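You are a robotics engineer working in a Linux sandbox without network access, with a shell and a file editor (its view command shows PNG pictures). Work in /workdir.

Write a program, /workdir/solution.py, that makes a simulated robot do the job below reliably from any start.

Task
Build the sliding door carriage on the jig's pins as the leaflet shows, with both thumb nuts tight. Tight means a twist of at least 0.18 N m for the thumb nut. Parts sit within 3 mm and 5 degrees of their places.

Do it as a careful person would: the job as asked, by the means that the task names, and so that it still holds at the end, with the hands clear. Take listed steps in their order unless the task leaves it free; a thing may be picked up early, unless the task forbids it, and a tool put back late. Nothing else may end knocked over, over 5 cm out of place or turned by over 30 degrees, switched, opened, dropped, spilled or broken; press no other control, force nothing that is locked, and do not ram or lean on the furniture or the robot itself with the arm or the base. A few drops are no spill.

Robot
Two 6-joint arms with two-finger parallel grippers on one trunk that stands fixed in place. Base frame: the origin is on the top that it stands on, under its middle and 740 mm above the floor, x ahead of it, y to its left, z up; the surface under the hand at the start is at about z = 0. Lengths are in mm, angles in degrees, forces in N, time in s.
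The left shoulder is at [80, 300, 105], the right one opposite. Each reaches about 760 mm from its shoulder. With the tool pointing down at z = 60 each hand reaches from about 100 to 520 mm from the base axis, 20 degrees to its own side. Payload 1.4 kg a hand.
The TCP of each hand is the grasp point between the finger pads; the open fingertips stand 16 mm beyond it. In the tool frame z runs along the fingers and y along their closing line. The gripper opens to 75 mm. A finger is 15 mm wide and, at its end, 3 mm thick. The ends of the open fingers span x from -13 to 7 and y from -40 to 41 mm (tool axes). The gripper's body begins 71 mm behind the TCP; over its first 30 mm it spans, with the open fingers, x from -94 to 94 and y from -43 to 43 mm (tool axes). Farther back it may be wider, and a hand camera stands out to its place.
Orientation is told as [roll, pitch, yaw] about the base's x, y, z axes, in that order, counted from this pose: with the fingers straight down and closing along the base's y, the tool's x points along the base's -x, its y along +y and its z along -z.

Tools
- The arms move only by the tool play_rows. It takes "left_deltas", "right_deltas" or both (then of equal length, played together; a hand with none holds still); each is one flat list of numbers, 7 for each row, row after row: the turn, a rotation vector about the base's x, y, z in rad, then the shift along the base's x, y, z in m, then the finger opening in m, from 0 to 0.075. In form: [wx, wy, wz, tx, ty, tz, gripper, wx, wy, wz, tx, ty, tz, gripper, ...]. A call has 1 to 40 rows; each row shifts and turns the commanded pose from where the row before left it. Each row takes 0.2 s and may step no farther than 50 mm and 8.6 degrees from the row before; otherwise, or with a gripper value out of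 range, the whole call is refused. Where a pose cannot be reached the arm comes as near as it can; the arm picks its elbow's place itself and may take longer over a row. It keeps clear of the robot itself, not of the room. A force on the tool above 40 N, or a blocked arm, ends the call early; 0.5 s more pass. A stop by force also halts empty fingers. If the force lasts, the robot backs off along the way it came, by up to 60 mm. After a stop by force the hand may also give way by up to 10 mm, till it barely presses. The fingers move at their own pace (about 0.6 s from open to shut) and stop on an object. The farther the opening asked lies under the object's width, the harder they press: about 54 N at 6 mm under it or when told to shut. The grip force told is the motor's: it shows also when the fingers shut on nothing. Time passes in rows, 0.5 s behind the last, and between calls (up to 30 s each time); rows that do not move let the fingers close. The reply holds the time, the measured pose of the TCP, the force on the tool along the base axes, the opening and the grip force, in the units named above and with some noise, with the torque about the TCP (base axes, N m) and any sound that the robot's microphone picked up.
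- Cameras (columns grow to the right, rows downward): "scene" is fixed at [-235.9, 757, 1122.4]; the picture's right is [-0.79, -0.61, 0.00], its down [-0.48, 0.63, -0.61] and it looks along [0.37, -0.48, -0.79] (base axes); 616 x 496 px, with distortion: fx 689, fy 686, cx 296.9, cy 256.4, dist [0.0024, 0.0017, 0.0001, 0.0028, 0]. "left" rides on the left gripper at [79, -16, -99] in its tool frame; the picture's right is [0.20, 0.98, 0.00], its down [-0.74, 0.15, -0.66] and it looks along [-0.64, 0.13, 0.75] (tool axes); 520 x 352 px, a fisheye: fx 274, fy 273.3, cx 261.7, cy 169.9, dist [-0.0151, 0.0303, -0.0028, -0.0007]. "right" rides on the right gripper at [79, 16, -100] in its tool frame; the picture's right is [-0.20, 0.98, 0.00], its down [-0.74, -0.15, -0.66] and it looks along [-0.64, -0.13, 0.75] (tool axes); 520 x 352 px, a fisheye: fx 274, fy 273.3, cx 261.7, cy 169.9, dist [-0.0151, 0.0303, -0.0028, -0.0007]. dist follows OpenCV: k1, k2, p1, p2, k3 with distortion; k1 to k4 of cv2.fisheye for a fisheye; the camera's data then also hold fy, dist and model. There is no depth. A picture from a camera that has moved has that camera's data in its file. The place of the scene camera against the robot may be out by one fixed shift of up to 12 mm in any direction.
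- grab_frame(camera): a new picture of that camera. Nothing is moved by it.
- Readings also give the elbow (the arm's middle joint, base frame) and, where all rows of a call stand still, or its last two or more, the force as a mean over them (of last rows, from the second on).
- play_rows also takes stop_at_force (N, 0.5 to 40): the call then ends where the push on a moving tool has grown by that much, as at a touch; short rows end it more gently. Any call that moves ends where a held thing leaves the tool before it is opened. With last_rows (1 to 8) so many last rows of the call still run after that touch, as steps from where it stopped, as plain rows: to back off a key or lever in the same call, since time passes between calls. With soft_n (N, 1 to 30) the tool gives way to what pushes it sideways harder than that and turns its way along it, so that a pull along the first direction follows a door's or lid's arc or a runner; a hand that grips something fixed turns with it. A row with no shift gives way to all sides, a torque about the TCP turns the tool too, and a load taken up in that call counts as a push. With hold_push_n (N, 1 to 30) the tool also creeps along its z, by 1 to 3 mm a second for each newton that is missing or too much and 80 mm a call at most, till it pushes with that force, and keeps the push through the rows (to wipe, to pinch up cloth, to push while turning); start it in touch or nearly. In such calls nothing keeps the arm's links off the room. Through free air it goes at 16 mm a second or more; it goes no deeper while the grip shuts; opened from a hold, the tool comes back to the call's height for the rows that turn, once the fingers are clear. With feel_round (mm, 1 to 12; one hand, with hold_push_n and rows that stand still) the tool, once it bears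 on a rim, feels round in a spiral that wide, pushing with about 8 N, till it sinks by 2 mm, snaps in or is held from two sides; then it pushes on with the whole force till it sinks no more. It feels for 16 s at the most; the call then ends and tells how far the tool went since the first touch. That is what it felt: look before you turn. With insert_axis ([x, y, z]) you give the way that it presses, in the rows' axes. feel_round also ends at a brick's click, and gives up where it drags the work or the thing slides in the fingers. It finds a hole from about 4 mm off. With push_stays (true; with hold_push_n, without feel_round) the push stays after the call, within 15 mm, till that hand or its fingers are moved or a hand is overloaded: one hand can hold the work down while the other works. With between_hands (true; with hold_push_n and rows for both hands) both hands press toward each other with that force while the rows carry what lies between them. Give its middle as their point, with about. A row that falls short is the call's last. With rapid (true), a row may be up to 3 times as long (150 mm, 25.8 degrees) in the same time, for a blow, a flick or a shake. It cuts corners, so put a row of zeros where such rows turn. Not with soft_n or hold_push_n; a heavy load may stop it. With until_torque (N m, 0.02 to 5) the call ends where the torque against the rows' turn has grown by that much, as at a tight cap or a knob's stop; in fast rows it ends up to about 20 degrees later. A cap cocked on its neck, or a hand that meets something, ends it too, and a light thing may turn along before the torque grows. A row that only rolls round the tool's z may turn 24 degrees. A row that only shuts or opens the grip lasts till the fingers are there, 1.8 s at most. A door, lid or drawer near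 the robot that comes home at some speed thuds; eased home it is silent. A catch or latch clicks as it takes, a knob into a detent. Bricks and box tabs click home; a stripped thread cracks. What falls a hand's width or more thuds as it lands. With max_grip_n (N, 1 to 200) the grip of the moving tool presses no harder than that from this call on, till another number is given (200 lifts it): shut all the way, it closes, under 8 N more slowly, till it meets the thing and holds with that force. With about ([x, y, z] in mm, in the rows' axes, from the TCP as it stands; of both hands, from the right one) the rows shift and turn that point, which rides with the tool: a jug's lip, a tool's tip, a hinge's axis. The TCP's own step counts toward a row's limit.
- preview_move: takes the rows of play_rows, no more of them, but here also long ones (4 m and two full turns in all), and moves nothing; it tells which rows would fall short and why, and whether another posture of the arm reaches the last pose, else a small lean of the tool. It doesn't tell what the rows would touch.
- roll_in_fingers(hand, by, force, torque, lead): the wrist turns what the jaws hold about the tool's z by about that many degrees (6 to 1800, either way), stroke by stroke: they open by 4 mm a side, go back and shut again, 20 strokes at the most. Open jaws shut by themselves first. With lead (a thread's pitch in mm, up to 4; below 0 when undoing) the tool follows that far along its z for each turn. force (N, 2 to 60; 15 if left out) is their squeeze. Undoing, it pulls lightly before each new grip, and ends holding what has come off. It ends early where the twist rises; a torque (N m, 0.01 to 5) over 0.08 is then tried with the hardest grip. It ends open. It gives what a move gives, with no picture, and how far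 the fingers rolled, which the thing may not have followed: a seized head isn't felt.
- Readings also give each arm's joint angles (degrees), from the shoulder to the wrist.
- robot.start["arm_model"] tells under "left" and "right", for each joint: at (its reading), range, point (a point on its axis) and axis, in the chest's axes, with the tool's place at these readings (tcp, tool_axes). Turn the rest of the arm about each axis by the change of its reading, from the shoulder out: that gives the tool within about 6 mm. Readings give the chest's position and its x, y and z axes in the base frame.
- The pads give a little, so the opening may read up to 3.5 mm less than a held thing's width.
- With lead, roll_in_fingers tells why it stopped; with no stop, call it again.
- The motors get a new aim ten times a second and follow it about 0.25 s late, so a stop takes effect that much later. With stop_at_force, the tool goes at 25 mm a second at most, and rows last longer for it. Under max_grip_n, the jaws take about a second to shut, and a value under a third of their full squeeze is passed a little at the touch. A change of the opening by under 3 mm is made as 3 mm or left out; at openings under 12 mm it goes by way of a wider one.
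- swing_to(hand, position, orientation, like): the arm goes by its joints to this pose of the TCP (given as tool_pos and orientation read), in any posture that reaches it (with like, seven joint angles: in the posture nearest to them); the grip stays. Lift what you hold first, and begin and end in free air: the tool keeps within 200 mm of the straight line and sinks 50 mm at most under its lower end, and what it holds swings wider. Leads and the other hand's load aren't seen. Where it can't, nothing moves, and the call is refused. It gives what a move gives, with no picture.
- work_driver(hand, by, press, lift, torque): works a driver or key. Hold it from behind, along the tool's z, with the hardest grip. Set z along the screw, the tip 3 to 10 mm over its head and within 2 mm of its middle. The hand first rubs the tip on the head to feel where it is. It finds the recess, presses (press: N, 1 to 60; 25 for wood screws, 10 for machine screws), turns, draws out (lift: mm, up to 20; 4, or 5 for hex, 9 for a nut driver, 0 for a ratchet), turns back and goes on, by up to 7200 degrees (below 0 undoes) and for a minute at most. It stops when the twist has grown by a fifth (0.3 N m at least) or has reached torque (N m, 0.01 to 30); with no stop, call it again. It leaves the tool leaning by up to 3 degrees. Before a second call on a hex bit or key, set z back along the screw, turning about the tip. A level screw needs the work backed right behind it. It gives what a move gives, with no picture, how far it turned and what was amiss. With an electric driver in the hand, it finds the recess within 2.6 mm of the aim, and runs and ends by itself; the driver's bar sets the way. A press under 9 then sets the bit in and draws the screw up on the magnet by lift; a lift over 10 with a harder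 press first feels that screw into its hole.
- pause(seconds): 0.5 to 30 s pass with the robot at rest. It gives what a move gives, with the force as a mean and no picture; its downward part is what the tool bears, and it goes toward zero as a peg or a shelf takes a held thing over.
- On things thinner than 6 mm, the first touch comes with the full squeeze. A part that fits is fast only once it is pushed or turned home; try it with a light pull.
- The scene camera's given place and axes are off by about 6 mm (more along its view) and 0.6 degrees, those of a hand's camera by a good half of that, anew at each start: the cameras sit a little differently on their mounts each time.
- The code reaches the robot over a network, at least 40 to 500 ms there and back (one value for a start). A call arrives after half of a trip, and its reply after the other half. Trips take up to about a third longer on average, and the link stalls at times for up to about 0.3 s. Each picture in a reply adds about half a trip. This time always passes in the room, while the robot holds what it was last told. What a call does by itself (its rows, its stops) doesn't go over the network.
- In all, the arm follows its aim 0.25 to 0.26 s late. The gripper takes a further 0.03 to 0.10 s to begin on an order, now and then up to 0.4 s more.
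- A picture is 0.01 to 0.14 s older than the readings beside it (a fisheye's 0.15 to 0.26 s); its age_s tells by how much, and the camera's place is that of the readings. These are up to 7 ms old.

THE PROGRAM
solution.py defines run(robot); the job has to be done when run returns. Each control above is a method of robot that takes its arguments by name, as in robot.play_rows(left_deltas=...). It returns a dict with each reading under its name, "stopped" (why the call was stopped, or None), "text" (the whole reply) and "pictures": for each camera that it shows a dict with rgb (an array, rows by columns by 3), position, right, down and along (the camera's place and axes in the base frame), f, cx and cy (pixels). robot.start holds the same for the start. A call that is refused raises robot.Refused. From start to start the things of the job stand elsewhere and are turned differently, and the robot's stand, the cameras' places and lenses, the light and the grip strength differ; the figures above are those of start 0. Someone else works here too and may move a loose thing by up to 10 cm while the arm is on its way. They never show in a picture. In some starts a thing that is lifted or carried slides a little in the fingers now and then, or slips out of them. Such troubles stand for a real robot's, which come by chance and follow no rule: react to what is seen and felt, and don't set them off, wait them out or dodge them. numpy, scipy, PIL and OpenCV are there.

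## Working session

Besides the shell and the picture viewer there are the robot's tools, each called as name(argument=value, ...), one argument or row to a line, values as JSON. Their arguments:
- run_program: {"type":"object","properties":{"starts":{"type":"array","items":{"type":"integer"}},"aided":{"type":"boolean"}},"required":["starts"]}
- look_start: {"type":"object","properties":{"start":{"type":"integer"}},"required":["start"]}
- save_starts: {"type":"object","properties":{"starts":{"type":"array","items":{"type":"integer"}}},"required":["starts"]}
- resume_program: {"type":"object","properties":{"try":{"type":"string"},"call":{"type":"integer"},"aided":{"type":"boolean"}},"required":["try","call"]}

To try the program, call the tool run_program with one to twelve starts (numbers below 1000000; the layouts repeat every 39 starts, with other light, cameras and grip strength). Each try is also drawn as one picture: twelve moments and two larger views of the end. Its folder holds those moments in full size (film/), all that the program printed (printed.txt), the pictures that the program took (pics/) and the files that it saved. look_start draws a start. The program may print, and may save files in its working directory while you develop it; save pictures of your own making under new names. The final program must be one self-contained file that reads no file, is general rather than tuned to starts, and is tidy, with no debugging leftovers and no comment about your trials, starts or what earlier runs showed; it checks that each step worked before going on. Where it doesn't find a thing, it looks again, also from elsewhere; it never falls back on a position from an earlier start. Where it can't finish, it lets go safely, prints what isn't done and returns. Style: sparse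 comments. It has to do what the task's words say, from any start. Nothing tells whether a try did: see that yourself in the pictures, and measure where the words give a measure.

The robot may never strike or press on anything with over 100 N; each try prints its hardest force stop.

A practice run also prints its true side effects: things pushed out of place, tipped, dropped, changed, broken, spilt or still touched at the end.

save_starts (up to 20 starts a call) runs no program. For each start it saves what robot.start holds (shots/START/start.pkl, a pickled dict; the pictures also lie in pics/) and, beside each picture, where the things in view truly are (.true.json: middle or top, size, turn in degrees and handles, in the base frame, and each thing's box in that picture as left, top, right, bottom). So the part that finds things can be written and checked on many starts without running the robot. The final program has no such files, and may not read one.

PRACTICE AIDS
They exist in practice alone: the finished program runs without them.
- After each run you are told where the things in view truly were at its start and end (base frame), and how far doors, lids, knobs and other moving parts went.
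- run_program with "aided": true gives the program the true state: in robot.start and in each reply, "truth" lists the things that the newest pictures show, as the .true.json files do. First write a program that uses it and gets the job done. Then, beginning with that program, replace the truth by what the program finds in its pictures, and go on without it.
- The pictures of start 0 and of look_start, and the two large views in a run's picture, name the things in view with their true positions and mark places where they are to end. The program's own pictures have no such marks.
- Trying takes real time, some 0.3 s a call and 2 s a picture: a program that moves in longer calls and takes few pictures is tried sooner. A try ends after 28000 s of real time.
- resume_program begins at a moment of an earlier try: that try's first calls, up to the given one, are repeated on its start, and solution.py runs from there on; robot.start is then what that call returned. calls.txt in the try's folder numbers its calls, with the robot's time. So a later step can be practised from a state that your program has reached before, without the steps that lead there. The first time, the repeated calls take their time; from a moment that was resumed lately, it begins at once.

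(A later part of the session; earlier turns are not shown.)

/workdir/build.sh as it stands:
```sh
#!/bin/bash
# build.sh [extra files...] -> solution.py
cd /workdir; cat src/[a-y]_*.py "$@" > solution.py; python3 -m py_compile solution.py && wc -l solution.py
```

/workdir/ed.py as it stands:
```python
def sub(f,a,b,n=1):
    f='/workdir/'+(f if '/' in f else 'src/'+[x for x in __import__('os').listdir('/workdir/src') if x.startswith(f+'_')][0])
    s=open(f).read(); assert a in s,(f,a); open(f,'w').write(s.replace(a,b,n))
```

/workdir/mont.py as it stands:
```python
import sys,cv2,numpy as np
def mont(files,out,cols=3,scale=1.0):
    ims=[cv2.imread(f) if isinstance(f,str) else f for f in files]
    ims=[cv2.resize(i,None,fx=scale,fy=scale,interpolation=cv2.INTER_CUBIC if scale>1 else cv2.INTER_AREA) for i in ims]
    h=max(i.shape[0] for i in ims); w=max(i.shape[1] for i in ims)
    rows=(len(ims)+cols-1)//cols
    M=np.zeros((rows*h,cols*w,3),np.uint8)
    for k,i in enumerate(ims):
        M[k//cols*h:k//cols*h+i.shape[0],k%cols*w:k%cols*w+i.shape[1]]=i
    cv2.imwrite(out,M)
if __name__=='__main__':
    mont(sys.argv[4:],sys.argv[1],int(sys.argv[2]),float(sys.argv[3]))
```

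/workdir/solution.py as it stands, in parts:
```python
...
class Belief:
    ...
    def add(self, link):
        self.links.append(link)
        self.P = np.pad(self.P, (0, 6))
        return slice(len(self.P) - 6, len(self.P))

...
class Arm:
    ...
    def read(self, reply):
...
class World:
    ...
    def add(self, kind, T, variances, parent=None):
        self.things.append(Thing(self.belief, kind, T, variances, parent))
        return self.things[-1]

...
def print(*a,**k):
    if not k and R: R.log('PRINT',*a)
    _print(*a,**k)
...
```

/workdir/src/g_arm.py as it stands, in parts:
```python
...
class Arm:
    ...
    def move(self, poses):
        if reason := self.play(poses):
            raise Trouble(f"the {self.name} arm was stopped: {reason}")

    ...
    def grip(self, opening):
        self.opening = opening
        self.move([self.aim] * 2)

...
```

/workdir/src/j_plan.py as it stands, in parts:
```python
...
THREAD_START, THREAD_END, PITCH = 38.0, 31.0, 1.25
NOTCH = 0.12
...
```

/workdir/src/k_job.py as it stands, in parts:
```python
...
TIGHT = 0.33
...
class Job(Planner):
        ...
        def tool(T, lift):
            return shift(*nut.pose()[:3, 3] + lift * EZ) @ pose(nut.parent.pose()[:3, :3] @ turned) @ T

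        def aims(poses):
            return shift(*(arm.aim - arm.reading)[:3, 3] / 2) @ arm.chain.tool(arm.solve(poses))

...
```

View /workdir/v/m.png

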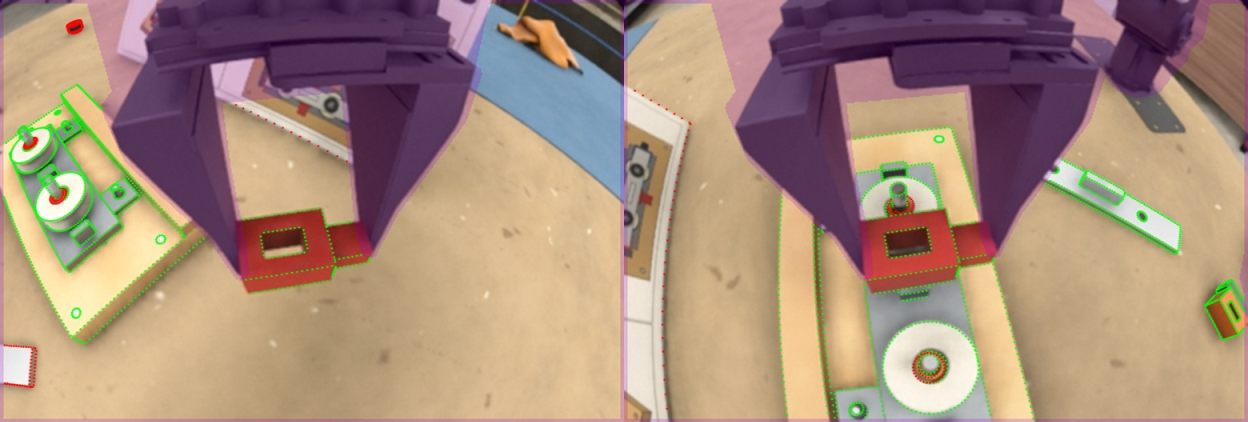

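```bash
cd /workdir && python3 - <<'E'
from ed import sub
sub('h','''or for the jig or the frame having been misjudged."""
''','''or for the jig or the bare frame having been misjudged."""
        held, bare = thing is arm.held, not any(t.parent is thing for t in self.things)
''')
sub('h','''        elif (held := thing is arm.held) or thing.kind == "frame":''','''        elif held or thing.kind == "frame" and bare:''')
sub('k','''            path = aims(tool(stroke, -3))
            size = 1 if nut.T[2, 3] < THREAD_END + 1.5 else len(path)
            for done in range(size, len(path) + 1, size):
                arm.move([*path[done - size:done], path[done - 1]])
                if firm := arm.torque[2] > TIGHT:
                    break
            arm.grip(37.0)
            nut.T[2, 3] = max(nut.T[2, 3] - PITCH * done * NOTCH / (2 * np.pi), THREAD_END)
''','''            notches = 1 if nut.T[2, 3] < THREAD_END + 1.5 else 5
            for part in np.array_split(aims(tool(stroke, -3)), len(stroke) // notches):
                arm.move([*part, part[-1]])
                nut.T[2, 3] = max(nut.T[2, 3] - PITCH * len(part) * NOTCH / (2 * np.pi), THREAD_END)
                if firm := arm.torque[2] > TIGHT:
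                    break
            arm.grip(37.0)
''')
E
./build.sh exp/dev.py; for d in runs/029_*; do echo $d $(grep TIGHT $d/log.txt | tail -1 | cut -c1-120) $(grep -c SWAY $d/log.txt) $(grep -c RELAY $d/log.txt); done; grep "DRAG\|plan" runs/029_start428/log.txt | sed -n 3,24p | cut -c1-120
```

```text
2188 solution.py
runs/029_start390 961 1342 73 TIGHT [array([43.05, 0.17, 30.98]), array([-43.13, 0.29, 31.08])] 1 2
runs/029_start391 1058 1532 74 TIGHT [array([43.18, -0.18, 31.21]), array([-42.87, -0.28, 31.23])] 1 4
runs/029_start393 892 1268 68 TIGHT [array([-43.54, 0.33, 31.64]), array([42.77, 0.13, 31.64])] 0 2
runs/029_start394 986 1466 70 TIGHT [array([43.4 , 0.05, 31.37]), array([-42.86, 0.19, 31.74])] 3 0
runs/029_start395 956 1459 69 TIGHT [array([42.74, 0.12, 31.58]), array([-43.28, 0.15, 31.5 ])] 3 2
runs/029_start396 849 1411 61 TIGHT [array([42.78, -0.1 , 31.34]), array([-43.19, 0.11, 38.7 ])] 0 2
runs/029_start397 899 1362 72 TIGHT [array([43.13, 0.01, 31.01]), array([-43.17, 0.12, 31.32])] 1 0
runs/029_start428 1019 1504 103 TIGHT [array([-43.24, 0.45, 31.16]), array([43.11, -0.18, 31.14])] 1 6
   0     0    5   plant frame [438.  73.  -1.] 102 
   0     0    6   plant block [ 109. -143.   -0.] 47 
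   0     0    6   plant wiper [ 516. -205.    0.] -132 
   0     0    6   plant wheel [764. -58.  -0.] -0 
   0     0    7   plant nut [ 569. -121.   -0.] -0 ?
   0     0    7   plant bush [702. 113.  -0.] -0 ?
   0     0    7   plant bush [212. -58.   0.] -0 ?
   7    23    8   plant bar [189. 159.  -0.] 170 
   7    23    8   plant wheel [329.  70.  -0.] -0 ?
   7    23    9   plant nut [ 211. -247.    0.] 0 ?
  70   130   24   plant buffer [  23. -106.    0.] 179 
 125   222   35 plan frame 0.63 left [440.   80.    0.4] tilt 16 w52/68 seat [  0. -11.  18.]
 131   233   36 plan frame 0.50 left [439.9  80.    0.3] tilt 16 w52/68 seat [  0. -11.  18.]
 176   283   39 plan bush 0.21 right [212.9 -48.9  -0. ] tilt 0 w14/30 seat [43.  0.  8.]
 184   298   40 plan bush 0.08 right [213.  -49.1  -0. ] tilt 0 w14/30 seat [43.  0.  8.]
 224   339   45 plan bush 15.68 left [702.9 118.1  -0. ] tilt 50 w0/75 RELAY [632. 132.  -0.]
 232   359   50 plan bush 15.75 left [703. 118.   0.] tilt 50 w0/75 RELAY [632. 132.   0.]
 238   368   50 DRAG 50.005645724486925 [726.07 112.66  59.72] [632.4  132.09   0.  ]
 245   380   50 DRAGGED [640.53 132.02  -0.  ] 0.42769833925934336
 245   380   50 plan bush 1.86 left [640.5 132.   -0. ] tilt 35 w14/30 seat [-43.   0.   8.]
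 249   387   51 plan bush 1.80 left [640.6 131.6  -0. ] tilt 35 w14/30 seat [-43.   0.   8.]
 287   429   54 plan wheel 0.32 right [328.4  77.6   0. ] tilt 8 w44/60 seat [43.  0. 10.]
```

run_program(
  starts=[435,398,399,400,401,402,404,408],
)

```text
start 435: the program ran to its end; ended at 1792 s after 1009 calls; force stops 0; side effects: none; picture: runs/030_start435/film.png
truly, at the start (base frame, mm): carriage frame middle [142.0, 127.0, 22.0], turned -155.0 degrees; axle bush middle [281.0, 60.0, 10.0], turned 107.0 degrees; grooved door wheel middle [220.0, 324.0, 8.0], turned -45.0 degrees; grooved door wheel middle [538.0, -285.0, 8.0], turned 21.0 degrees; anti-jump block middle [372.0, -283.0, 9.0], turned 176.0 degrees; end buffer middle [366.0, -154.0, 9.0], turned -132.0 degrees; track wiper middle [399.0, 381.0, 9.0], turned -36.0 degrees; cover bar middle [151.0, -68.0, 9.0], turned 90.0 degrees; thumb nut middle [436.0, -170.0, 8.0], turned 145.0 degrees; thumb nut middle [326.0, -378.0, 8.0], turned 79.0 degrees; leaflet middle [588.0, 69.0, 133.0], turned -95.0 degrees
truly, at the end (base frame, mm): carriage frame middle [382.0, 21.0, 40.0], turned -90.0 degrees; grooved door wheel middle [370.0, 64.0, 36.0], turned -106.0 degrees; grooved door wheel middle [370.0, -22.0, 36.0], turned 124.0 degrees; anti-jump block middle [361.0, 21.0, 35.0], turned -90.0 degrees; end buffer middle [369.0, -65.0, 35.0], turned -90.0 degrees; track wiper middle [370.0, 104.0, 35.0], turned -90.0 degrees; cover bar middle [370.0, 21.0, 53.0], turned 89.0 degrees; thumb nut middle [370.0, 64.0, 58.0], turned -180.0 degrees; thumb nut middle [370.0, -22.0, 58.0], turned 21.0 degrees
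Mishap while fitting the frame: the right arm was stopped: stopped in row 11 (right hand): the held thing left the tool; the commanded pose is now the measured one

start 398: the program ran to its end; ended at 1442 s after 1021 calls; force stops 0; side effects: none; picture: runs/030_start398/film.png
truly, at the start (base frame, mm): carriage frame middle [117.0, 110.0, 22.0], turned -11.0 degrees; axle bush middle [210.0, 243.0, 10.0], turned -88.0 degrees; grooved door wheel middle [312.0, 397.0, 8.0], turned 159.0 degrees; axle bush middle [321.0, -195.0, 10.0], turned 8.0 degrees; grooved door wheel middle [292.0, -83.0, 8.0], turned 47.0 degrees; anti-jump block middle [385.0, -190.0, 9.0], turned -29.0 degrees; end buffer middle [498.0, -303.0, 9.0], turned 109.0 degrees; track wiper middle [395.0, 307.0, 9.0], turned 162.0 degrees; cover bar middle [264.0, -248.0, 9.0], turned 91.0 degrees; thumb nut middle [410.0, 450.0, 8.0], turned -159.0 degrees; thumb nut middle [396.0, -106.0, 8.0], turned -121.0 degrees; leaflet middle [563.0, -18.0, 133.0], turned -95.0 degrees; taped screw carton middle [650.0, 610.0, 30.0], turned -84.0 degrees
truly, at the end (base frame, mm): carriage frame middle [282.0, 71.0, 40.0], turned -90.0 degrees; grooved door wheel middle [270.0, 114.0, 36.0], turned 84.0 degrees; grooved door wheel middle [269.0, 28.0, 36.0], turned 76.0 degrees; anti-jump block middle [261.0, 71.0, 35.0], turned -90.0 degrees; end buffer middle [269.0, -15.0, 35.0], turned -90.0 degrees; track wiper middle [271.0, 154.0, 35.0], turned -90.0 degrees; cover bar middle [270.0, 71.0, 53.0], turned 89.0 degrees; thumb nut middle [270.0, 114.0, 58.0], turned 95.0 degrees; thumb nut middle [270.0, 28.0, 58.0], turned -138.0 degrees
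Mishap while fitting the frame: the left arm was stopped: stopped in row 9 (left hand): the held thing left the tool; the commanded pose is now the measured one
Mishap while fitting the wiper: the grip missed

start 399: the program ran to its end; ended at 1366 s after 1034 calls; force stops 0; side effects: none; picture: runs/030_start399/film.png
truly, at the start (base frame, mm): carriage frame middle [315.0, 474.0, 29.0], turned 82.0 degrees; axle bush middle [162.0, 99.0, 10.0], turned -98.0 degrees; grooved door wheel middle [489.0, 372.0, 8.0], turned 3.0 degrees; axle bush middle [252.0, -118.0, 10.0], turned 113.0 degrees; grooved door wheel middle [418.0, -169.0, 8.0], turned -115.0 degrees; anti-jump block middle [278.0, 9.0, 9.0], turned 125.0 degrees; end buffer middle [180.0, -26.0, 9.0], turned -57.0 degrees; track wiper middle [274.0, 144.0, 9.0], turned 53.0 degrees; cover bar middle [181.0, -174.0, 9.0], turned -73.0 degrees; thumb nut middle [169.0, 147.0, 8.0], turned -6.0 degrees; thumb nut middle [464.0, -250.0, 8.0], turned -35.0 degrees; leaflet middle [628.0, 86.0, 133.0], turned -110.0 degrees
truly, at the end (base frame, mm): carriage frame middle [382.0, 71.0, 40.0], turned -90.0 degrees; grooved door wheel middle [370.0, 114.0, 36.0], turned -42.0 degrees; grooved door wheel middle [370.0, 28.0, 36.0], turned -86.0 degrees; anti-jump block middle [361.0, 71.0, 35.0], turned -91.0 degrees; end buffer middle [370.0, -15.0, 35.0], turned -91.0 degrees; track wiper middle [371.0, 154.0, 35.0], turned -90.0 degrees; cover bar middle [370.0, 71.0, 53.0], turned -90.0 degrees; thumb nut middle [370.0, 114.0, 58.0], turned 11.0 degrees; thumb nut middle [370.0, 28.0, 58.0], turned -139.0 degrees

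start 400: the program ran to its end; ended at 1549 s after 964 calls; force stops 0; side effects: none; picture: runs/030_start400/film.png
truly, at the start (base frame, mm): carriage frame middle [155.0, 122.0, 22.0], turned 0.0 degrees; axle bush middle [304.0, 243.0, 10.0], turned 29.0 degrees; grooved door wheel middle [455.0, 315.0, 8.0], turned -145.0 degrees; axle bush middle [423.0, -183.0, 10.0], turned 155.0 degrees; grooved door wheel middle [375.0, -263.0, 8.0], turned 172.0 degrees; anti-jump block middle [389.0, -340.0, 9.0], turned -128.0 degrees; end buffer middle [277.0, -20.0, 9.0], turned -152.0 degrees; track wiper middle [379.0, 374.0, 9.0], turned 70.0 degrees; cover bar middle [160.0, -30.0, 9.0], turned 105.0 degrees; thumb nut middle [526.0, 402.0, 8.0], turned 4.0 degrees; thumb nut middle [470.0, -1.0, 8.0], turned 25.0 degrees; leaflet middle [648.0, 3.0, 133.0], turned -86.0 degrees
truly, at the end (base frame, mm): carriage frame middle [382.0, 71.0, 40.0], turned -90.0 degrees; grooved door wheel middle [370.0, 113.0, 36.0], turned 171.0 degrees; grooved door wheel middle [369.0, 28.0, 36.0], turned -143.0 degrees; anti-jump block middle [361.0, 71.0, 35.0], turned -90.0 degrees; end buffer middle [369.0, -15.0, 35.0], turned -90.0 degrees; track wiper middle [371.0, 154.0, 35.0], turned -91.0 degrees; cover bar middle [370.0, 70.0, 53.0], turned 90.0 degrees; thumb nut middle [370.0, 114.0, 58.0], turned 21.0 degrees; thumb nut middle [370.0, 28.0, 58.0], turned 68.0 degrees
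Mishap while fitting the bar: it does not sit in its place

start 401: the program ran to its end; ended at 1382 s after 950 calls; force stops 0; side effects: none; picture: runs/030_start401/film.png
truly, at the start (base frame, mm): carriage frame middle [183.0, 127.0, 22.0], turned -125.0 degrees; axle bush middle [217.0, 374.0, 10.0], turned 41.0 degrees; grooved door wheel middle [542.0, 317.0, 8.0], turned 6.0 degrees; axle bush middle [351.0, -84.0, 10.0], turned 21.0 degrees; grooved door wheel middle [430.0, -257.0, 8.0], turned -100.0 degrees; anti-jump block middle [567.0, -329.0, 9.0], turned -80.0 degrees; end buffer middle [350.0, -386.0, 9.0], turned 149.0 degrees; track wiper middle [312.0, 256.0, 9.0], turned 58.0 degrees; cover bar middle [128.0, -153.0, 9.0], turned -56.0 degrees; thumb nut middle [382.0, 513.0, 8.0], turned 12.0 degrees; thumb nut middle [251.0, -91.0, 8.0], turned 126.0 degrees; leaflet middle [660.0, 16.0, 133.0], turned -85.0 degrees
truly, at the end (base frame, mm): carriage frame middle [382.0, 71.0, 40.0], turned -90.0 degrees; grooved door wheel middle [369.0, 28.0, 36.0], turned -25.0 degrees; grooved door wheel middle [370.0, 115.0, 36.0], turned -54.0 degrees; anti-jump block middle [361.0, 71.0, 35.0], turned -90.0 degrees; end buffer middle [370.0, -15.0, 35.0], turned -90.0 degrees; track wiper middle [370.0, 154.0, 35.0], turned -89.0 degrees; cover bar middle [370.0, 71.0, 53.0], turned -91.0 degrees; thumb nut middle [370.0, 114.0, 58.0], turned -78.0 degrees; thumb nut middle [370.0, 28.0, 58.0], turned 155.0 degrees

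start 402: the program ran to its end; ended at 1257 s after 992 calls; force stops 0; side effects: none; picture: runs/030_start402/film.png
truly, at the start (base frame, mm): carriage frame middle [338.0, 451.0, 28.0], turned -180.0 degrees; axle bush middle [302.0, 281.0, 10.0], turned 123.0 degrees; grooved door wheel middle [281.0, 91.0, 8.0], turned -137.0 degrees; axle bush middle [362.0, -159.0, 10.0], turned 109.0 degrees; grooved door wheel middle [445.0, -258.0, 8.0], turned -95.0 degrees; anti-jump block middle [220.0, -215.0, 9.0], turned -133.0 degrees; end buffer middle [210.0, 93.0, 9.0], turned -29.0 degrees; track wiper middle [571.0, 415.0, 9.0], turned 1.0 degrees; cover bar middle [172.0, -52.0, 9.0], turned -180.0 degrees; thumb nut middle [435.0, 325.0, 8.0], turned -145.0 degrees; thumb nut middle [477.0, 10.0, 8.0], turned -6.0 degrees; leaflet middle [656.0, 81.0, 133.0], turned -89.0 degrees
truly, at the end (base frame, mm): carriage frame middle [382.0, 71.0, 40.0], turned -90.0 degrees; grooved door wheel middle [369.0, 27.0, 36.0], turned -150.0 degrees; grooved door wheel middle [370.0, 114.0, 36.0], turned -58.0 degrees; anti-jump block middle [361.0, 71.0, 35.0], turned -90.0 degrees; end buffer middle [369.0, -15.0, 35.0], turned -91.0 degrees; track wiper middle [370.0, 154.0, 35.0], turned -89.0 degrees; cover bar middle [370.0, 70.0, 53.0], turned 90.0 degrees; thumb nut middle [370.0, 114.0, 58.0], turned 157.0 degrees; thumb nut middle [370.0, 28.0, 58.0], turned -169.0 degrees
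Mishap while fitting the frame: the left arm was stopped: stopped in row 18 (left hand): the held thing left the tool; the commanded pose is now the measured one

start 404: the program ran to its end; ended at 1267 s after 955 calls; force stops 0; side effects: none; picture: runs/030_start404/film.png
truly, at the start (base frame, mm): carriage frame middle [188.0, 104.0, 22.0], turned 158.0 degrees; axle bush middle [158.0, -130.0, 10.0], turned -64.0 degrees; grooved door wheel middle [266.0, 387.0, 8.0], turned 25.0 degrees; axle bush middle [185.0, -483.0, 10.0], turned -32.0 degrees; grooved door wheel middle [383.0, -544.0, 8.0], turned -111.0 degrees; anti-jump block middle [256.0, -238.0, 9.0], turned -34.0 degrees; end buffer middle [243.0, -72.0, 9.0], turned -161.0 degrees; track wiper middle [433.0, 184.0, 9.0], turned 100.0 degrees; cover bar middle [415.0, -347.0, 9.0], turned 163.0 degrees; thumb nut middle [433.0, 66.0, 8.0], turned -28.0 degrees; thumb nut middle [328.0, -465.0, 8.0], turned -55.0 degrees; leaflet middle [607.0, -44.0, 133.0], turned -90.0 degrees; taped screw carton middle [700.0, 460.0, 30.0], turned -84.0 degrees
truly, at the end (base frame, mm): carriage frame middle [332.0, -79.0, 40.0], turned -90.0 degrees; grooved door wheel middle [320.0, -36.0, 36.0], turned -49.0 degrees; grooved door wheel middle [320.0, -122.0, 36.0], turned -51.0 degrees; anti-jump block middle [311.0, -79.0, 35.0], turned -91.0 degrees; end buffer middle [319.0, -165.0, 35.0], turned -90.0 degrees; track wiper middle [321.0, 4.0, 35.0], turned -91.0 degrees; cover bar middle [320.0, -79.0, 53.0], turned -90.0 degrees; thumb nut middle [320.0, -36.0, 58.0], turned -158.0 degrees; thumb nut middle [320.0, -122.0, 58.0], turned -25.0 degrees

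start 408: the program ran to its end; ended at 1231 s after 985 calls; force stops 0; side effects: none; picture: runs/030_start408/film.png
truly, at the start (base frame, mm): carriage frame middle [526.0, 520.0, 22.0], turned 168.0 degrees; axle bush middle [210.0, 352.0, 10.0], turned -136.0 degrees; grooved door wheel middle [295.0, 198.0, 8.0], turned -94.0 degrees; axle bush middle [308.0, 55.0, 10.0], turned 150.0 degrees; grooved door wheel middle [433.0, -217.0, 8.0], turned -6.0 degrees; anti-jump block middle [354.0, -137.0, 9.0], turned -75.0 degrees; end buffer middle [209.0, -168.0, 9.0], turned -178.0 degrees; track wiper middle [314.0, 333.0, 9.0], turned -62.0 degrees; cover bar middle [187.0, -32.0, 9.0], turned 47.0 degrees; thumb nut middle [226.0, 147.0, 8.0], turned 139.0 degrees; thumb nut middle [248.0, 278.0, 8.0], turned 15.0 degrees; leaflet middle [669.0, 217.0, 133.0], turned -100.0 degrees
truly, at the end (base frame, mm): carriage frame middle [382.0, 170.0, 40.0], turned -90.0 degrees; grooved door wheel middle [369.0, 127.0, 36.0], turned -139.0 degrees; grooved door wheel middle [370.0, 213.0, 36.0], turned 5.0 degrees; anti-jump block middle [361.0, 171.0, 35.0], turned -90.0 degrees; end buffer middle [369.0, 85.0, 35.0], turned -90.0 degrees; track wiper middle [370.0, 254.0, 35.0], turned -90.0 degrees; cover bar middle [370.0, 171.0, 53.0], turned 89.0 degrees; thumb nut middle [370.0, 128.0, 58.0], turned 121.0 degrees; thumb nut middle [370.0, 214.0, 58.0], turned -73.0 degrees
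```

```bash
cd /workdir; grep -B32 -A14 "does not sit" runs/030_start400/log.txt | cut -c1-150; for d in runs/030_*; do echo ${d:5} $(grep -B6 TIGHT $d/log.txt | grep -B1 "grip 37" | grep torque | sed 's/.*torque \[\([^]]*\)\].*/\1/' | awk '{printf "%s ",$3}'); done
```

```text
 385   581   38 look r jig:0.89 fra:0.86 bar:0.78 blo:0.93 wip:0.93 buf:0.94 whe:0.78 whe:0.89 nut:0.64 lea:0.95 
 385   581   38 PUT buffer [77.03  0.1   8.03] tilt 0.3 yaw 0.2
 385   581   38 CHECKPOINT bar
 385   581   38 plan bar 0.37 left [153.6 -40.4  -0.4] tilt 8 w8/24 seat [ 0.  0. 27.]
 392   599   38 look l jig:0.96 bar:0.92 buf:0.81 whe:0.94 lea:0.97 
 392   599   38 plan bar 0.21 left [153.3 -40.4  -0.4] tilt 8 w8/24 seat [ 0.  0. 27.]
 396   604   39 look l bar:0.91 buf:0.90 whe:0.90 lea:0.97 
 399   608   39   descended [-0.08 -0.06  0.17] [ 0.03  0.21 -0.05]
 400   609   39   grip 0.0 -> 7.2 [0.4 0.2 1.5] 50.7
 404   614   39 look l jig:0.97 bar:0.89 blo:0.88 buf:0.89 whe:0.91 nut:0.63 lea:0.97 held [-0.11 -0.47  0.27 -0.27  0.05 -0.32]
 408   620   39 look l jig:0.87 bar:0.88 blo:0.83 nut:0.80 res:0.81 lea:0.97 held [-0.12 -0.64  0.29 -0.28  0.01 -0.49]
 411   624   39   descended [0.28 0.13 0.03] [-0.53  0.29  0.4 ]
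 414   626   40 look l jig:0.89 bar:0.93 blo:0.87 nut:0.82 res:0.82 lea:0.97 held [-0.15 -0.64  0.28 -0.25 -0.   -0.58]
 414   626   40 insert bar 17
 415   628   40     at [ 1.68 -0.19 22.5 ] lag [-0.32 -0.29  2.89] F [-0.3  0.4  0. ] w 7.2 1
 416   629   40     at [ 0.12  0.63 16.59] lag [-0.38  0.38  0.54] F [ 0.2 -0.4 -0.9] w 7.2 1
 417   630   40     at [ 0.02  0.42 16.48] lag [-0.4   0.93  0.45] F [-0.8 -0.3  0. ] w 7.2 1
 418   631   40     at [-0.39  0.01 16.38] lag [-0.82  1.09  0.37] F [-0.2  0.9 -0.4] w 7.2 1
 419   632   40     at [-0.29  0.01 16.28] lag [-1.14  1.24  0.28] F [-0.4  0.2 -1.6] w 7.2 1
 419   632   40   descended [ 0.24  0.08 -0.18] [-0.29  0.01 -2.72]
 420   634   40     at [ 0.49 -0.73 13.94] lag [-0.77  0.66  2.28] F [-1.1  0.5 -1. ] w 7.2 2
 420   634   40 home
 421   635   40     at [ 0.46 -0.67  4.91] lag [-0.68  0.46  3.05] F [-0.3  0.   3. ] w 7.2 2
 422   636   40     at [ 0.29 -0.85  4.85] lag [-0.69  0.1   6.39] F [ 0.5 -0.3  2.7] w 7.2 1
 423   639   40     at [ 0.62 -0.32  4.77] lag [-0.39  0.6   6.29] F [0.2 0.6 1. ] w 7.2 10
 424   642   40     at [ 0.63 -0.52  4.75] lag [-0.39  0.4   6.29] F [0.4 0.4 3.4] w 7.2 10
 425   644   40     at [ 0.72 -0.53  4.84] lag [-0.29  0.4   6.39] F [0.5 0.4 2.3] w 7.2 10
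 426   647   40     at [ 0.54 -1.03  4.68] lag [-0.49 -0.1   6.19] F [0.9 0.4 2.2] w 7.2 10
 427   648   40     at [ 0.64 -0.82  4.68] lag [-0.39  0.1   3.19] F [-0.4  1.4 -0.2] w 7.2 1
 427   648   40 homed 4.7
 428   650   40   grip 24.2 -> 24.2 [-0.3  0.2 -0.7] 0.1
 432   653   40 look l jig:0.88 bar:0.92 blo:0.79 whe:0.87 nut:0.78 lea:0.96 
 432   653   40 PRINT Mishap while fitting the bar: it does not sit in its place
 433   656   40 plan bar 0.24 left [364.4  58.2  49.8] tilt 8 w8/24 seat [ 0.  0. 27.]
 437   660   40 look l jig:0.89 bar:0.92 blo:0.77 whe:0.88 nut:0.83 lea:0.96 
 437   660   41   any bar [365.  58.  49.] 1.86 up [-0.04  0.01  1.  ]
 437   660   41 plan bar 0.27 left [364.5  58.   49.2] tilt 8 w8/24 seat [ 0.  0. 27.]
 441   664   41 look l jig:0.88 bar:0.86 blo:0.83 whe:0.85 nut:0.77 lea:0.96 
 441   664   41   any bar [364.  58.  49.] 1.86 up [0.02 0.01 1.  ]
 444   669   41   descended [-0.12  0.2  -0.1 ] [-0.17  0.37  0.25]
 445   670   41   grip 0.0 -> 7.2 [ 0.5 -0.3 -0.1] 51.3
 449   674   42 look l jig:0.88 bar:0.87 blo:0.86 nut:0.82 res:0.82 lea:0.97 held [-0.22  0.17  0.01  0.67  0.13 -0.45]
 453   679   42 look l jig:0.90 bar:0.89 blo:0.88 nut:0.83 res:0.81 lea:0.97 held [-0.27 -0.02  0.08  0.71  0.12 -0.69]
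 457   684   42   descended [-0.19 -0.27 -0.12] [-0.06  0.29 -1.02]
 460   686   42 look l jig:0.91 bar:0.93 blo:0.83 nut:0.80 res:0.83 lea:0.95 held [-0.33 -0.1   0.12  0.74  0.11 -0.8 ]
 460   686   42 insert bar 17
 461   688   42     at [-0.17  0.48 19.24] lag [0.54 0.83 1.54] F [-0.2 -0.1 -1.1] w 7.2 1
030_start398 0.41 0.4 0.48
030_start399 0.37 0.36 0.38
030_start400 0.46 0.34 0.55
030_start401 0.39 0.41 0.43
030_start402 0.41 0.37 0.36
030_start404 0.35 0.41 0.34
030_start408 0.42 0.34 0.35
030_start435 0.36 0.35 0.41
```

View /workdir/runs/030_start400/film.png

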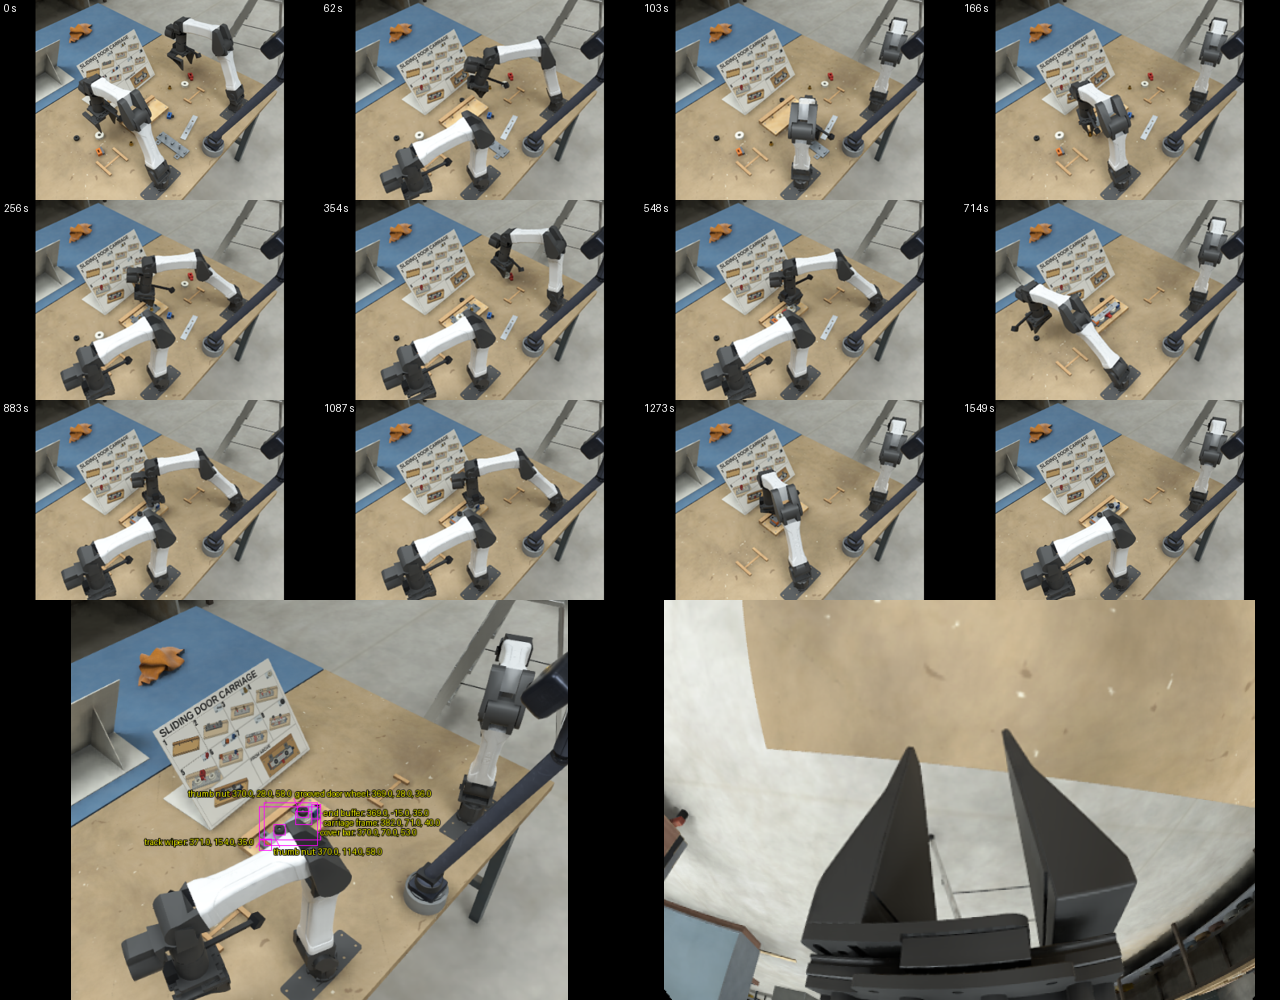

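```bash
cd /workdir && awk '$1>=461 && $1<=490' runs/030_start400/log.txt | cut -c1-130; cd runs/030_start400; python3 ../../mont.py ../../v/m.png 2 0.8 L0414.jpg L0432.jpg
```

```text
 461   688   42     at [-0.17  0.48 19.24] lag [0.54 0.83 1.54] F [-0.2 -0.1 -1.1] w 7.2 1
 462   689   42     at [-0.17  0.48 19.24] lag [0.35 1.42 1.67] F [0.5 0.1 0.3] w 7.2 1
 463   690   42     at [-0.16  0.39 18.72] lag [0.15 1.91 1.3 ] F [-0.4 -0.2 -0.4] w 7.2 1
 464   691   42     at [ 0.45 -0.45 17.97] lag [0.56 1.6  0.51] F [-0.5 -0.1 -0.9] w 7.2 1
 465   692   42     at [ 0.34 -0.45 18.1 ] lag [0.87 1.26 0.56] F [ 0.4  0.4 -1.2] w 7.2 1
 466   693   42     at [ 0.34 -0.46 18.09] lag [1.19 0.92 0.49] F [-0.5  0.4 -0.6] w 7.2 1
 467   694   42     at [ 0.44 -0.46 18.09] lag [1.61 0.58 0.42] F [ 0.1  0.2 -0.8] w 7.2 1
 468   695   42     at [ 0.97  0.45 17.9 ] lag [2.52 1.14 0.15] F [-0.4  0.2 -1.5] w 7.2 1
 469   696   42     at [ 0.17 -0.3  17.36] lag [ 2.65  0.97 -0.44] F [ 0.6 -0.4 -0.5] w 7.2 1
 469   696   42   descended [-0.16 -0.15 -0.17] [ 0.17 -0.3  -1.64]
 470   697   42     at [-0.54 -0.27 12.36] lag [ 2.08  0.85 -0.13] F [ 0.2  1.2 -0.9] w 7.2 2
 470   697   42 home
 471   699   42     at [-0.84 -0.38  4.25] lag [1.47 0.76 0.39] F [ 0.5 -0.6 -1.1] w 7.2 2
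 472   700   42     at [-0.84 -0.16  2.55] lag [1.02 0.93 1.66] F [ 1.1 -0.2 -0.6] w 7.2 1
 473   701   42     at [-0.34 -0.53 -0.1 ] lag [1.07 0.61 1.92] F [ 0.7 -0.2 -0.3] w 7.2 1
 474   702   42     at [-0.34 -0.63 -0.2 ] lag [0.87 0.4  4.77] F [1.2 0.  1.2] w 7.2 1
 475   703   42     at [-0.34 -0.63 -0.1 ] lag [0.87 0.4  1.87] F [ 0.3 -0.1  0. ] w 7.2 1
 475   703   42 homed -0.2
 476   704   42   grip 24.2 -> 24.2 [-0.7  0.9 -0.5] 0.1
 480   708   43 look l jig:0.93 bar:0.89 blo:0.88 whe:0.00 nut:0.86 lea:0.96 
 480   708   43 PUT bar [ 0.19  0.01 26.63] tilt 0.7 yaw 179.9
 480   708   43 CHECKPOINT nut
 480   708   44 plan nut 0.38 left [520.6 393.3  -0. ] tilt 0 w28/44 seat [-43.   0.  38.]
 482   716   44   grip 44.0 -> 44.2 [ 0.  -0.5  0.3] 0.0
 485   718   44 look l wip:0.80 nut:0.76 
 485   718   45 plan nut 0.26 left [520.6 393.2  -0. ] tilt 0 w28/44 seat [-43.   0.  38.]
 489   723   45 look l wip:0.80 nut:0.80 
```

View /workdir/v/m.png

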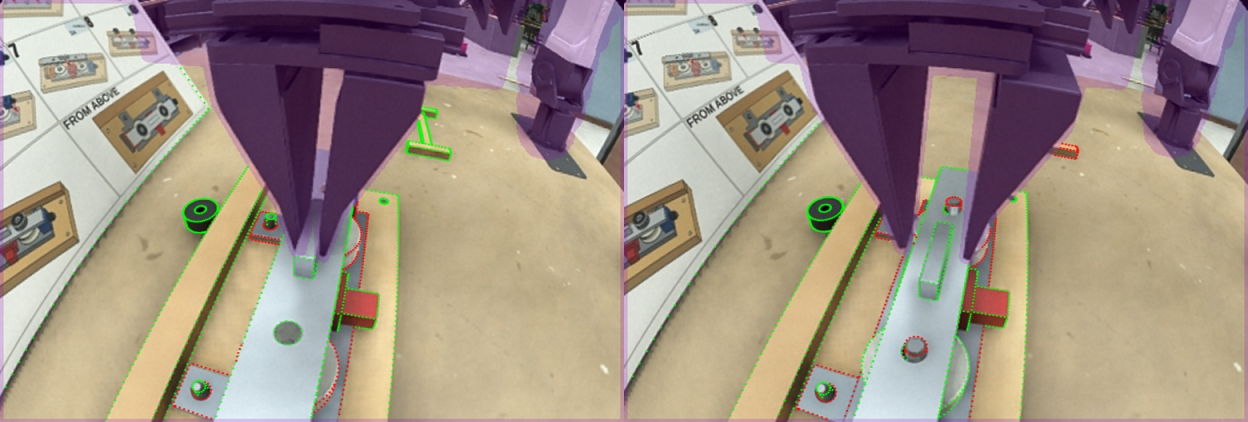

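```bash
cd /workdir && cat src/d_picture.py; ./build.sh; awk 'length>120{print FILENAME": "FNR": "length}' src/*.py; python3 - <<'E'
import ast,re,collections
s=open('/workdir/solution.py').read(); t=ast.parse(s)
names=set()
for n in ast.walk(t):
    if isinstance(n,(ast.FunctionDef,ast.ClassDef)): names.add(n.name)
    if isinstance(n,ast.Name) and isinstance(n.ctx,ast.Store): names.add(n.id)
    if isinstance(n,ast.Attribute) and isinstance(n.ctx,ast.Store): names.add(n.attr)
    if isinstance(n,ast.alias): names.add((n.asname or n.name))
print('once:',[n for n in names if len(re.findall(r'\b'+re.escape(n)+r'\b',s))<2])
for f in ast.walk(t):
    if isinstance(f,ast.FunctionDef):
        st={n.id for n in ast.walk(f) if isinstance(n,ast.Name) and isinstance(n.ctx,ast.Store)}|{a.arg for a in f.args.args}
        ld={n.id for n in ast.walk(f) if isinstance(n,ast.Name) and isinstance(n.ctx,ast.Load)}
        if st-ld-{'_','self'}: print(f.name,st-ld-{'_','self'})
E
grep -n "#" solution.py | grep -v -- "-----" | cut -c1-150
```

```text
# ---------------------------------------------------------------- pictures

# Red and blue against green, as multiples of the table top's; range of brightness; leeway.
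COLOURS = {
    "table": (1, 1, 0.55, 1.08, 1), "plywood": (0.98, 0.98, 1.17, 1.45, 1),
    "beech": (1.04, 0.96, 0.9, 1.22, 1), "paper": (0.9, 1.19, 0.9, 1.4, 1),
    "brass": (1.12, 0.5, 0.4, 1.25, 1.4), "red": (2.1, 1.16, 0.33, 0.72, 2.5),
    "orange": (1.38, 0.77, 0.55, 1.05, 1.4), "blue": (0.6, 1.87, 0.4, 0.95, 2.2),
    "white": (0.88, 1.23, 0.6, 1.55, 1), "aluminium": (0.86, 1.28, 0.78, 1.6, 1),
    "steel": (0.85, 1.28, 0.5, 1.25, 1), "felt": (0.92, 1.23, 0.45, 0.9, 1),
    "black": (0.9, 1.22, 0.15, 0.58, 1),
}
TABLE_TINT = np.array([1.15, 1.0, 0.76])


def ridges(rgb, blur):
    """Edge strength in eight directions, less that of the surroundings."""
    soft = cv2.GaussianBlur(rgb, (0, 0), 0.7)
    gx, gy = cv2.Sobel(soft, -1, 1, 0) / 8, cv2.Sobel(soft, -1, 0, 1) / 8
    xx, xy, yy = (cv2.transform(p, np.ones((1, 3))) for p in (gx * gx, gx * gy, gy * gy))
    power = np.float32([(xx + yy) / 2 + np.cos(a) * (xx - yy) / 2 + np.sin(a) * xy
                        for a in np.float32(np.arange(8) * np.pi / 4)])
    g = np.sqrt(np.maximum(power, 0))
    g = np.maximum(g - 0.7 * np.roll(g, 4, 0) - 1, 0)
    return np.array([cv2.GaussianBlur(e, (0, 0), blur) - 0.7 * cv2.blur(e, (int(8 * blur) | 1,) * 2)
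                     for e in g / (g + 5)]) * np.float32(np.hypot(1, blur / 1.2))


def direction(normals):
    return np.round(np.arctan2(normals[..., 1], normals[..., 0]) * 8 / np.pi).astype(int) % 8


def drift(a, b):
    """By how many pixels the view has moved from one picture to the next."""
    a, b = (cv2.cvtColor(np.asarray(data["rgb"], np.uint8), cv2.COLOR_RGB2GRAY) for data in (a, b))
    corners = cv2.goodFeaturesToTrack(a, 100, 0.02, 20)
    return np.percentile(norm(cv2.calcOpticalFlowPyrLK(a, b, corners, None)[0] - corners, axis=-1), 70)


class Picture:
    """One camera picture with its lens; T is the camera's pose as read."""

    def __init__(self, data):
        self.rgb = np.asarray(data["rgb"], np.float32)
        self.h, self.w = self.rgb.shape[:2]
        self.f = np.array([data["f"], data.get("fy", data["f"])])
        self.c = np.array([data["cx"], data["cy"]])
        self.k = np.r_[data.get("dist", []), np.zeros(5)]
        self.fisheye = data.get("model") == "fisheye"
        axes = np.transpose([data["right"], data["down"], data["along"]])
        self.T = pose(orthonormal(axes), data["position"])
        self.light = cv2.GaussianBlur(((self.rgb + 1) / 256) ** 2.2, (0, 0), 0.6)
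        self.hidden = np.pad(np.zeros((self.h - 6, self.w - 6), np.uint8), 3, constant_values=1)
        self._ridges, self._colours = {}, {}

    def _radial(self, t2):
        k = self.k
        if self.fisheye:
            return 1 + t2 * (k[0] + t2 * (k[1] + t2 * (k[2] + t2 * k[3])))
        return 1 + t2 * (k[0] + t2 * (k[1] + t2 * k[4]))

    def _distort(self, a, b):
        r2, k = a * a + b * b, self.k
        scale = self._radial(r2) + 2 * (k[2] * b + k[3] * a)
        return a * scale + k[3] * r2, b * scale + k[2] * r2

    def project(self, X):
        """Pixels of points given in the camera's frame."""
        x, y, z = X[..., 0], X[..., 1], X[..., 2]
        if self.fisheye:
            r = np.sqrt(x * x + y * y) + 1e-9
            t = np.minimum(np.arctan2(r, z), 1.7)
            scale = t * self._radial(t * t) / r
            a, b = x * scale, y * scale
        else:
            a, b = self._distort(*(np.clip(v / np.maximum(z, 1e-3), -2, 2) for v in (x, y)))
        return np.stack([a * self.f[0] + self.c[0], b * self.f[1] + self.c[1]], -1)

    def slopes(self, uv):
        """How steeply the rays through these pixels rise, roughly."""
        d = (uv - self.c) / self.f
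        r = norm(d, axis=1, keepdims=True) + 1e-9
        return unit(np.c_[d, r / np.tan(r) if self.fisheye else r ** 0]) @ self.T[2, :3]

    def cover(self, X, margin):
        """Marks the outline of a convex set of points as hidden."""
        corners = cv2.convexHull(np.round(self.project(X)).astype(np.int32))
        cv2.fillConvexPoly(self.hidden, corners, 1)
        cv2.polylines(self.hidden, [corners], True, 1, 2 * margin + 1)

    def resample(self, image, uv):
        return cv2.remap(image, uv.astype(np.float32), None, cv2.INTER_LINEAR,
                         borderMode=cv2.BORDER_REPLICATE)

    def _index(self, uv):
        u = np.clip(uv[..., 0] + 0.5, 0, self.w - 1).astype(int)
        return np.clip(uv[..., 1] + 0.5, 0, self.h - 1).astype(int), u

    def clear(self, uv):
        return self.hidden[self._index(uv)] == 0

    def lookup(self, image, uv, unseen, layer=()):
        index = self._index(uv)
        return np.where(self.hidden[index], unseen, image[layer + index])

    def trace(self, T, P, tangents):
        """Pixels and normals of edge points, and the pixels that 1 mm of edge takes up."""
        uv = self.project(apply(T, P))
        d = (self.project(apply(T, P + 0.1 * tangents)) - uv) * 10
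        return uv, unit(d[:, ::-1] * (-1, 1)), norm(d, axis=1)

    def sensitivity(self, T, P):
        """Pixel motion (n, 2, 6) per twist of the points' frame."""
        steps = np.r_[[1e-4] * 3, [1e-2] * 3]
        moved = self.project(apply(T @ nudge(np.diag(steps)), P)) - self.project(apply(T, P))
        return np.moveaxis(moved, 0, -1) / steps

    def find_edges(self, uv, n, reach, low=-99.0, high=99.0):
        """Offset along each normal to the best edge between low and high, and its contrast."""
        s = np.arange(-np.ceil(reach) - 1.5, np.ceil(reach) + 1.6, 0.5)
        along = np.array([-1.0, 0, 1])[:, None] * (n[:, ::-1] * (1, -1))[:, None]
        G = (uv[:, None] + s[:, None] * n[:, None])[:, :, None] + along[:, None]
        v = self.resample(self.light, G.reshape(len(uv), -1, 2)).reshape(len(uv), -1, 3, 3).mean(2)
        g = norm(v[:, 2:] - v[:, :-2], axis=2)
        a, b, c, s = g[:, :-2], g[:, 1:-1], g[:, 2:], s[2:-2]
        contrast = 116 * b / (v[:, 2:-2].mean(2) + 0.004) ** 0.55
        peak = (b >= a) & (b > c) & (s > np.reshape(low, (-1, 1))) & (s < np.reshape(high, (-1, 1)))
        best = (peak * np.sqrt(contrast) * np.exp(-0.5 * (s / (0.8 * reach)) ** 2)).argmax(1)
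        i = np.arange(len(uv)), best
        offset = s[best] + 0.25 * (a[i] - c[i]) / np.minimum(a[i] - 2 * b[i] + c[i], -1e-9)
        return offset * peak[i], contrast[i] * peak[i]

    def ridges(self, blur):
        if blur not in self._ridges:
            self._ridges[blur] = ridges(self.rgb, blur)
        return self._ridges[blur]

    @cached_property
    def table(self):
        """The table top's colour all over the picture, as if nothing were clipped."""
        uv = grid(np.arange(4, self.w - 4, 6), np.arange(4, self.h - 4, 6))
        c = self.rgb[uv[:, 1], uv[:, 0]] + 1.0
        for k in (1, 0):
            c[:, k] = np.where(c[:, k] > 248, np.maximum(
                c[:, k], c[:, k + 1] * TABLE_TINT[k] / TABLE_TINT[k + 1]), c[:, k])
        tint = np.log(c / c[:, 1:2] / TABLE_TINT)
        tan = self.clear(uv) & (self.slopes(uv) < -0.3) & (np.abs(tint).max(1) < 0.2) & (c[:, 1] > 80)
        if tan.sum() < 40:
            return np.broadcast_to(np.float32(170 * TABLE_TINT), self.rgb.shape)

        def terms(p):
            a, b = ((p - self.c) / 300).T
            return np.c_[a * 0 + 1, a, b, a * a, a * b, b * b]

        A, y = terms(uv[tan]), np.log(c[tan])
        level = np.median(y - y[:, 1:2], 0) + np.percentile(y[:, 1], 40)
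        fit = np.zeros((6, 3))
        for width in (0.15, 0.1, 0.07, 0.07):
            w = 1 / (1 + ((y - level - A @ fit) ** 2).sum(1, keepdims=True) / width ** 2) ** 2
            fit = np.linalg.solve(A.T @ (A * w) + 8 * np.eye(6), A.T @ ((y - level) * w))
        coarse = terms(grid(np.linspace(0, self.h, 32), np.linspace(0, self.w, 32))[:, ::-1])
        return cv2.resize(np.exp(level + coarse @ fit).reshape(32, 32, 3).astype(np.float32),
                          (self.w, self.h))

    def _likeness(self, name):
        red, blue, dark, bright, leeway = COLOURS[name]
        soft = cv2.GaussianBlur(self.rgb, (0, 0), 0.7)
        weights = np.float32([[1 / 3, 1 / 3, 1 / 3], [0.8, -0.8, 0], [0.35, 0.35, -0.7]]) / leeway
        weights[0] *= 0.6
        best = np.inf
        for shade in np.exp(span(np.log(dark), np.log(bright), 0.14)):
            expected = np.minimum(cv2.transform(self.table, np.diag([red, 1, blue]) * shade), 255)
            miss = cv2.transform(soft - expected, weights)
            best = np.minimum(best, cv2.transform(miss * miss, np.ones((1, 3))))
        return 1 / (1 + best / (3 + 0.025 * soft.mean(2)) ** 2 / 4) ** 3

    def colour(self, name):
        """For each pixel, from 0 to 1: has it this colour rather than the table's?"""
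        for key in {"table", name} - set(self._colours):
            self._colours[key] = self._likeness(key)
        own = self._colours[name]
        return own / (own + self._colours["table"] * (name != "table") + 0.04)


2076 solution.py
src/j_plan.py: 48: 126
src/j_plan.py: 158: 121
src/j_plan.py: 176: 121
src/k_job.py: 172: 121
once: ['run']
372:# Red and blue against green, as multiples of the table top's; range of brightness; leeway.
767:# Points of a finger in the tool's frame, y counted outward from the pad.
1018:# How many there are of each kind, and the rating from which a fit is believed.
1022:# The turns about x and y, in degrees, by which a part may tip over when it falls.
1563:# Closing direction (0 is along y), middle, width, fingertip height and dislike, in the part's frame.
1576:# How high above its seat a part first meets its peg, and where it is free of all around it.
1755:# The leaflet's steps: the frame's place on the jig, then the other parts' places on the frame.
```

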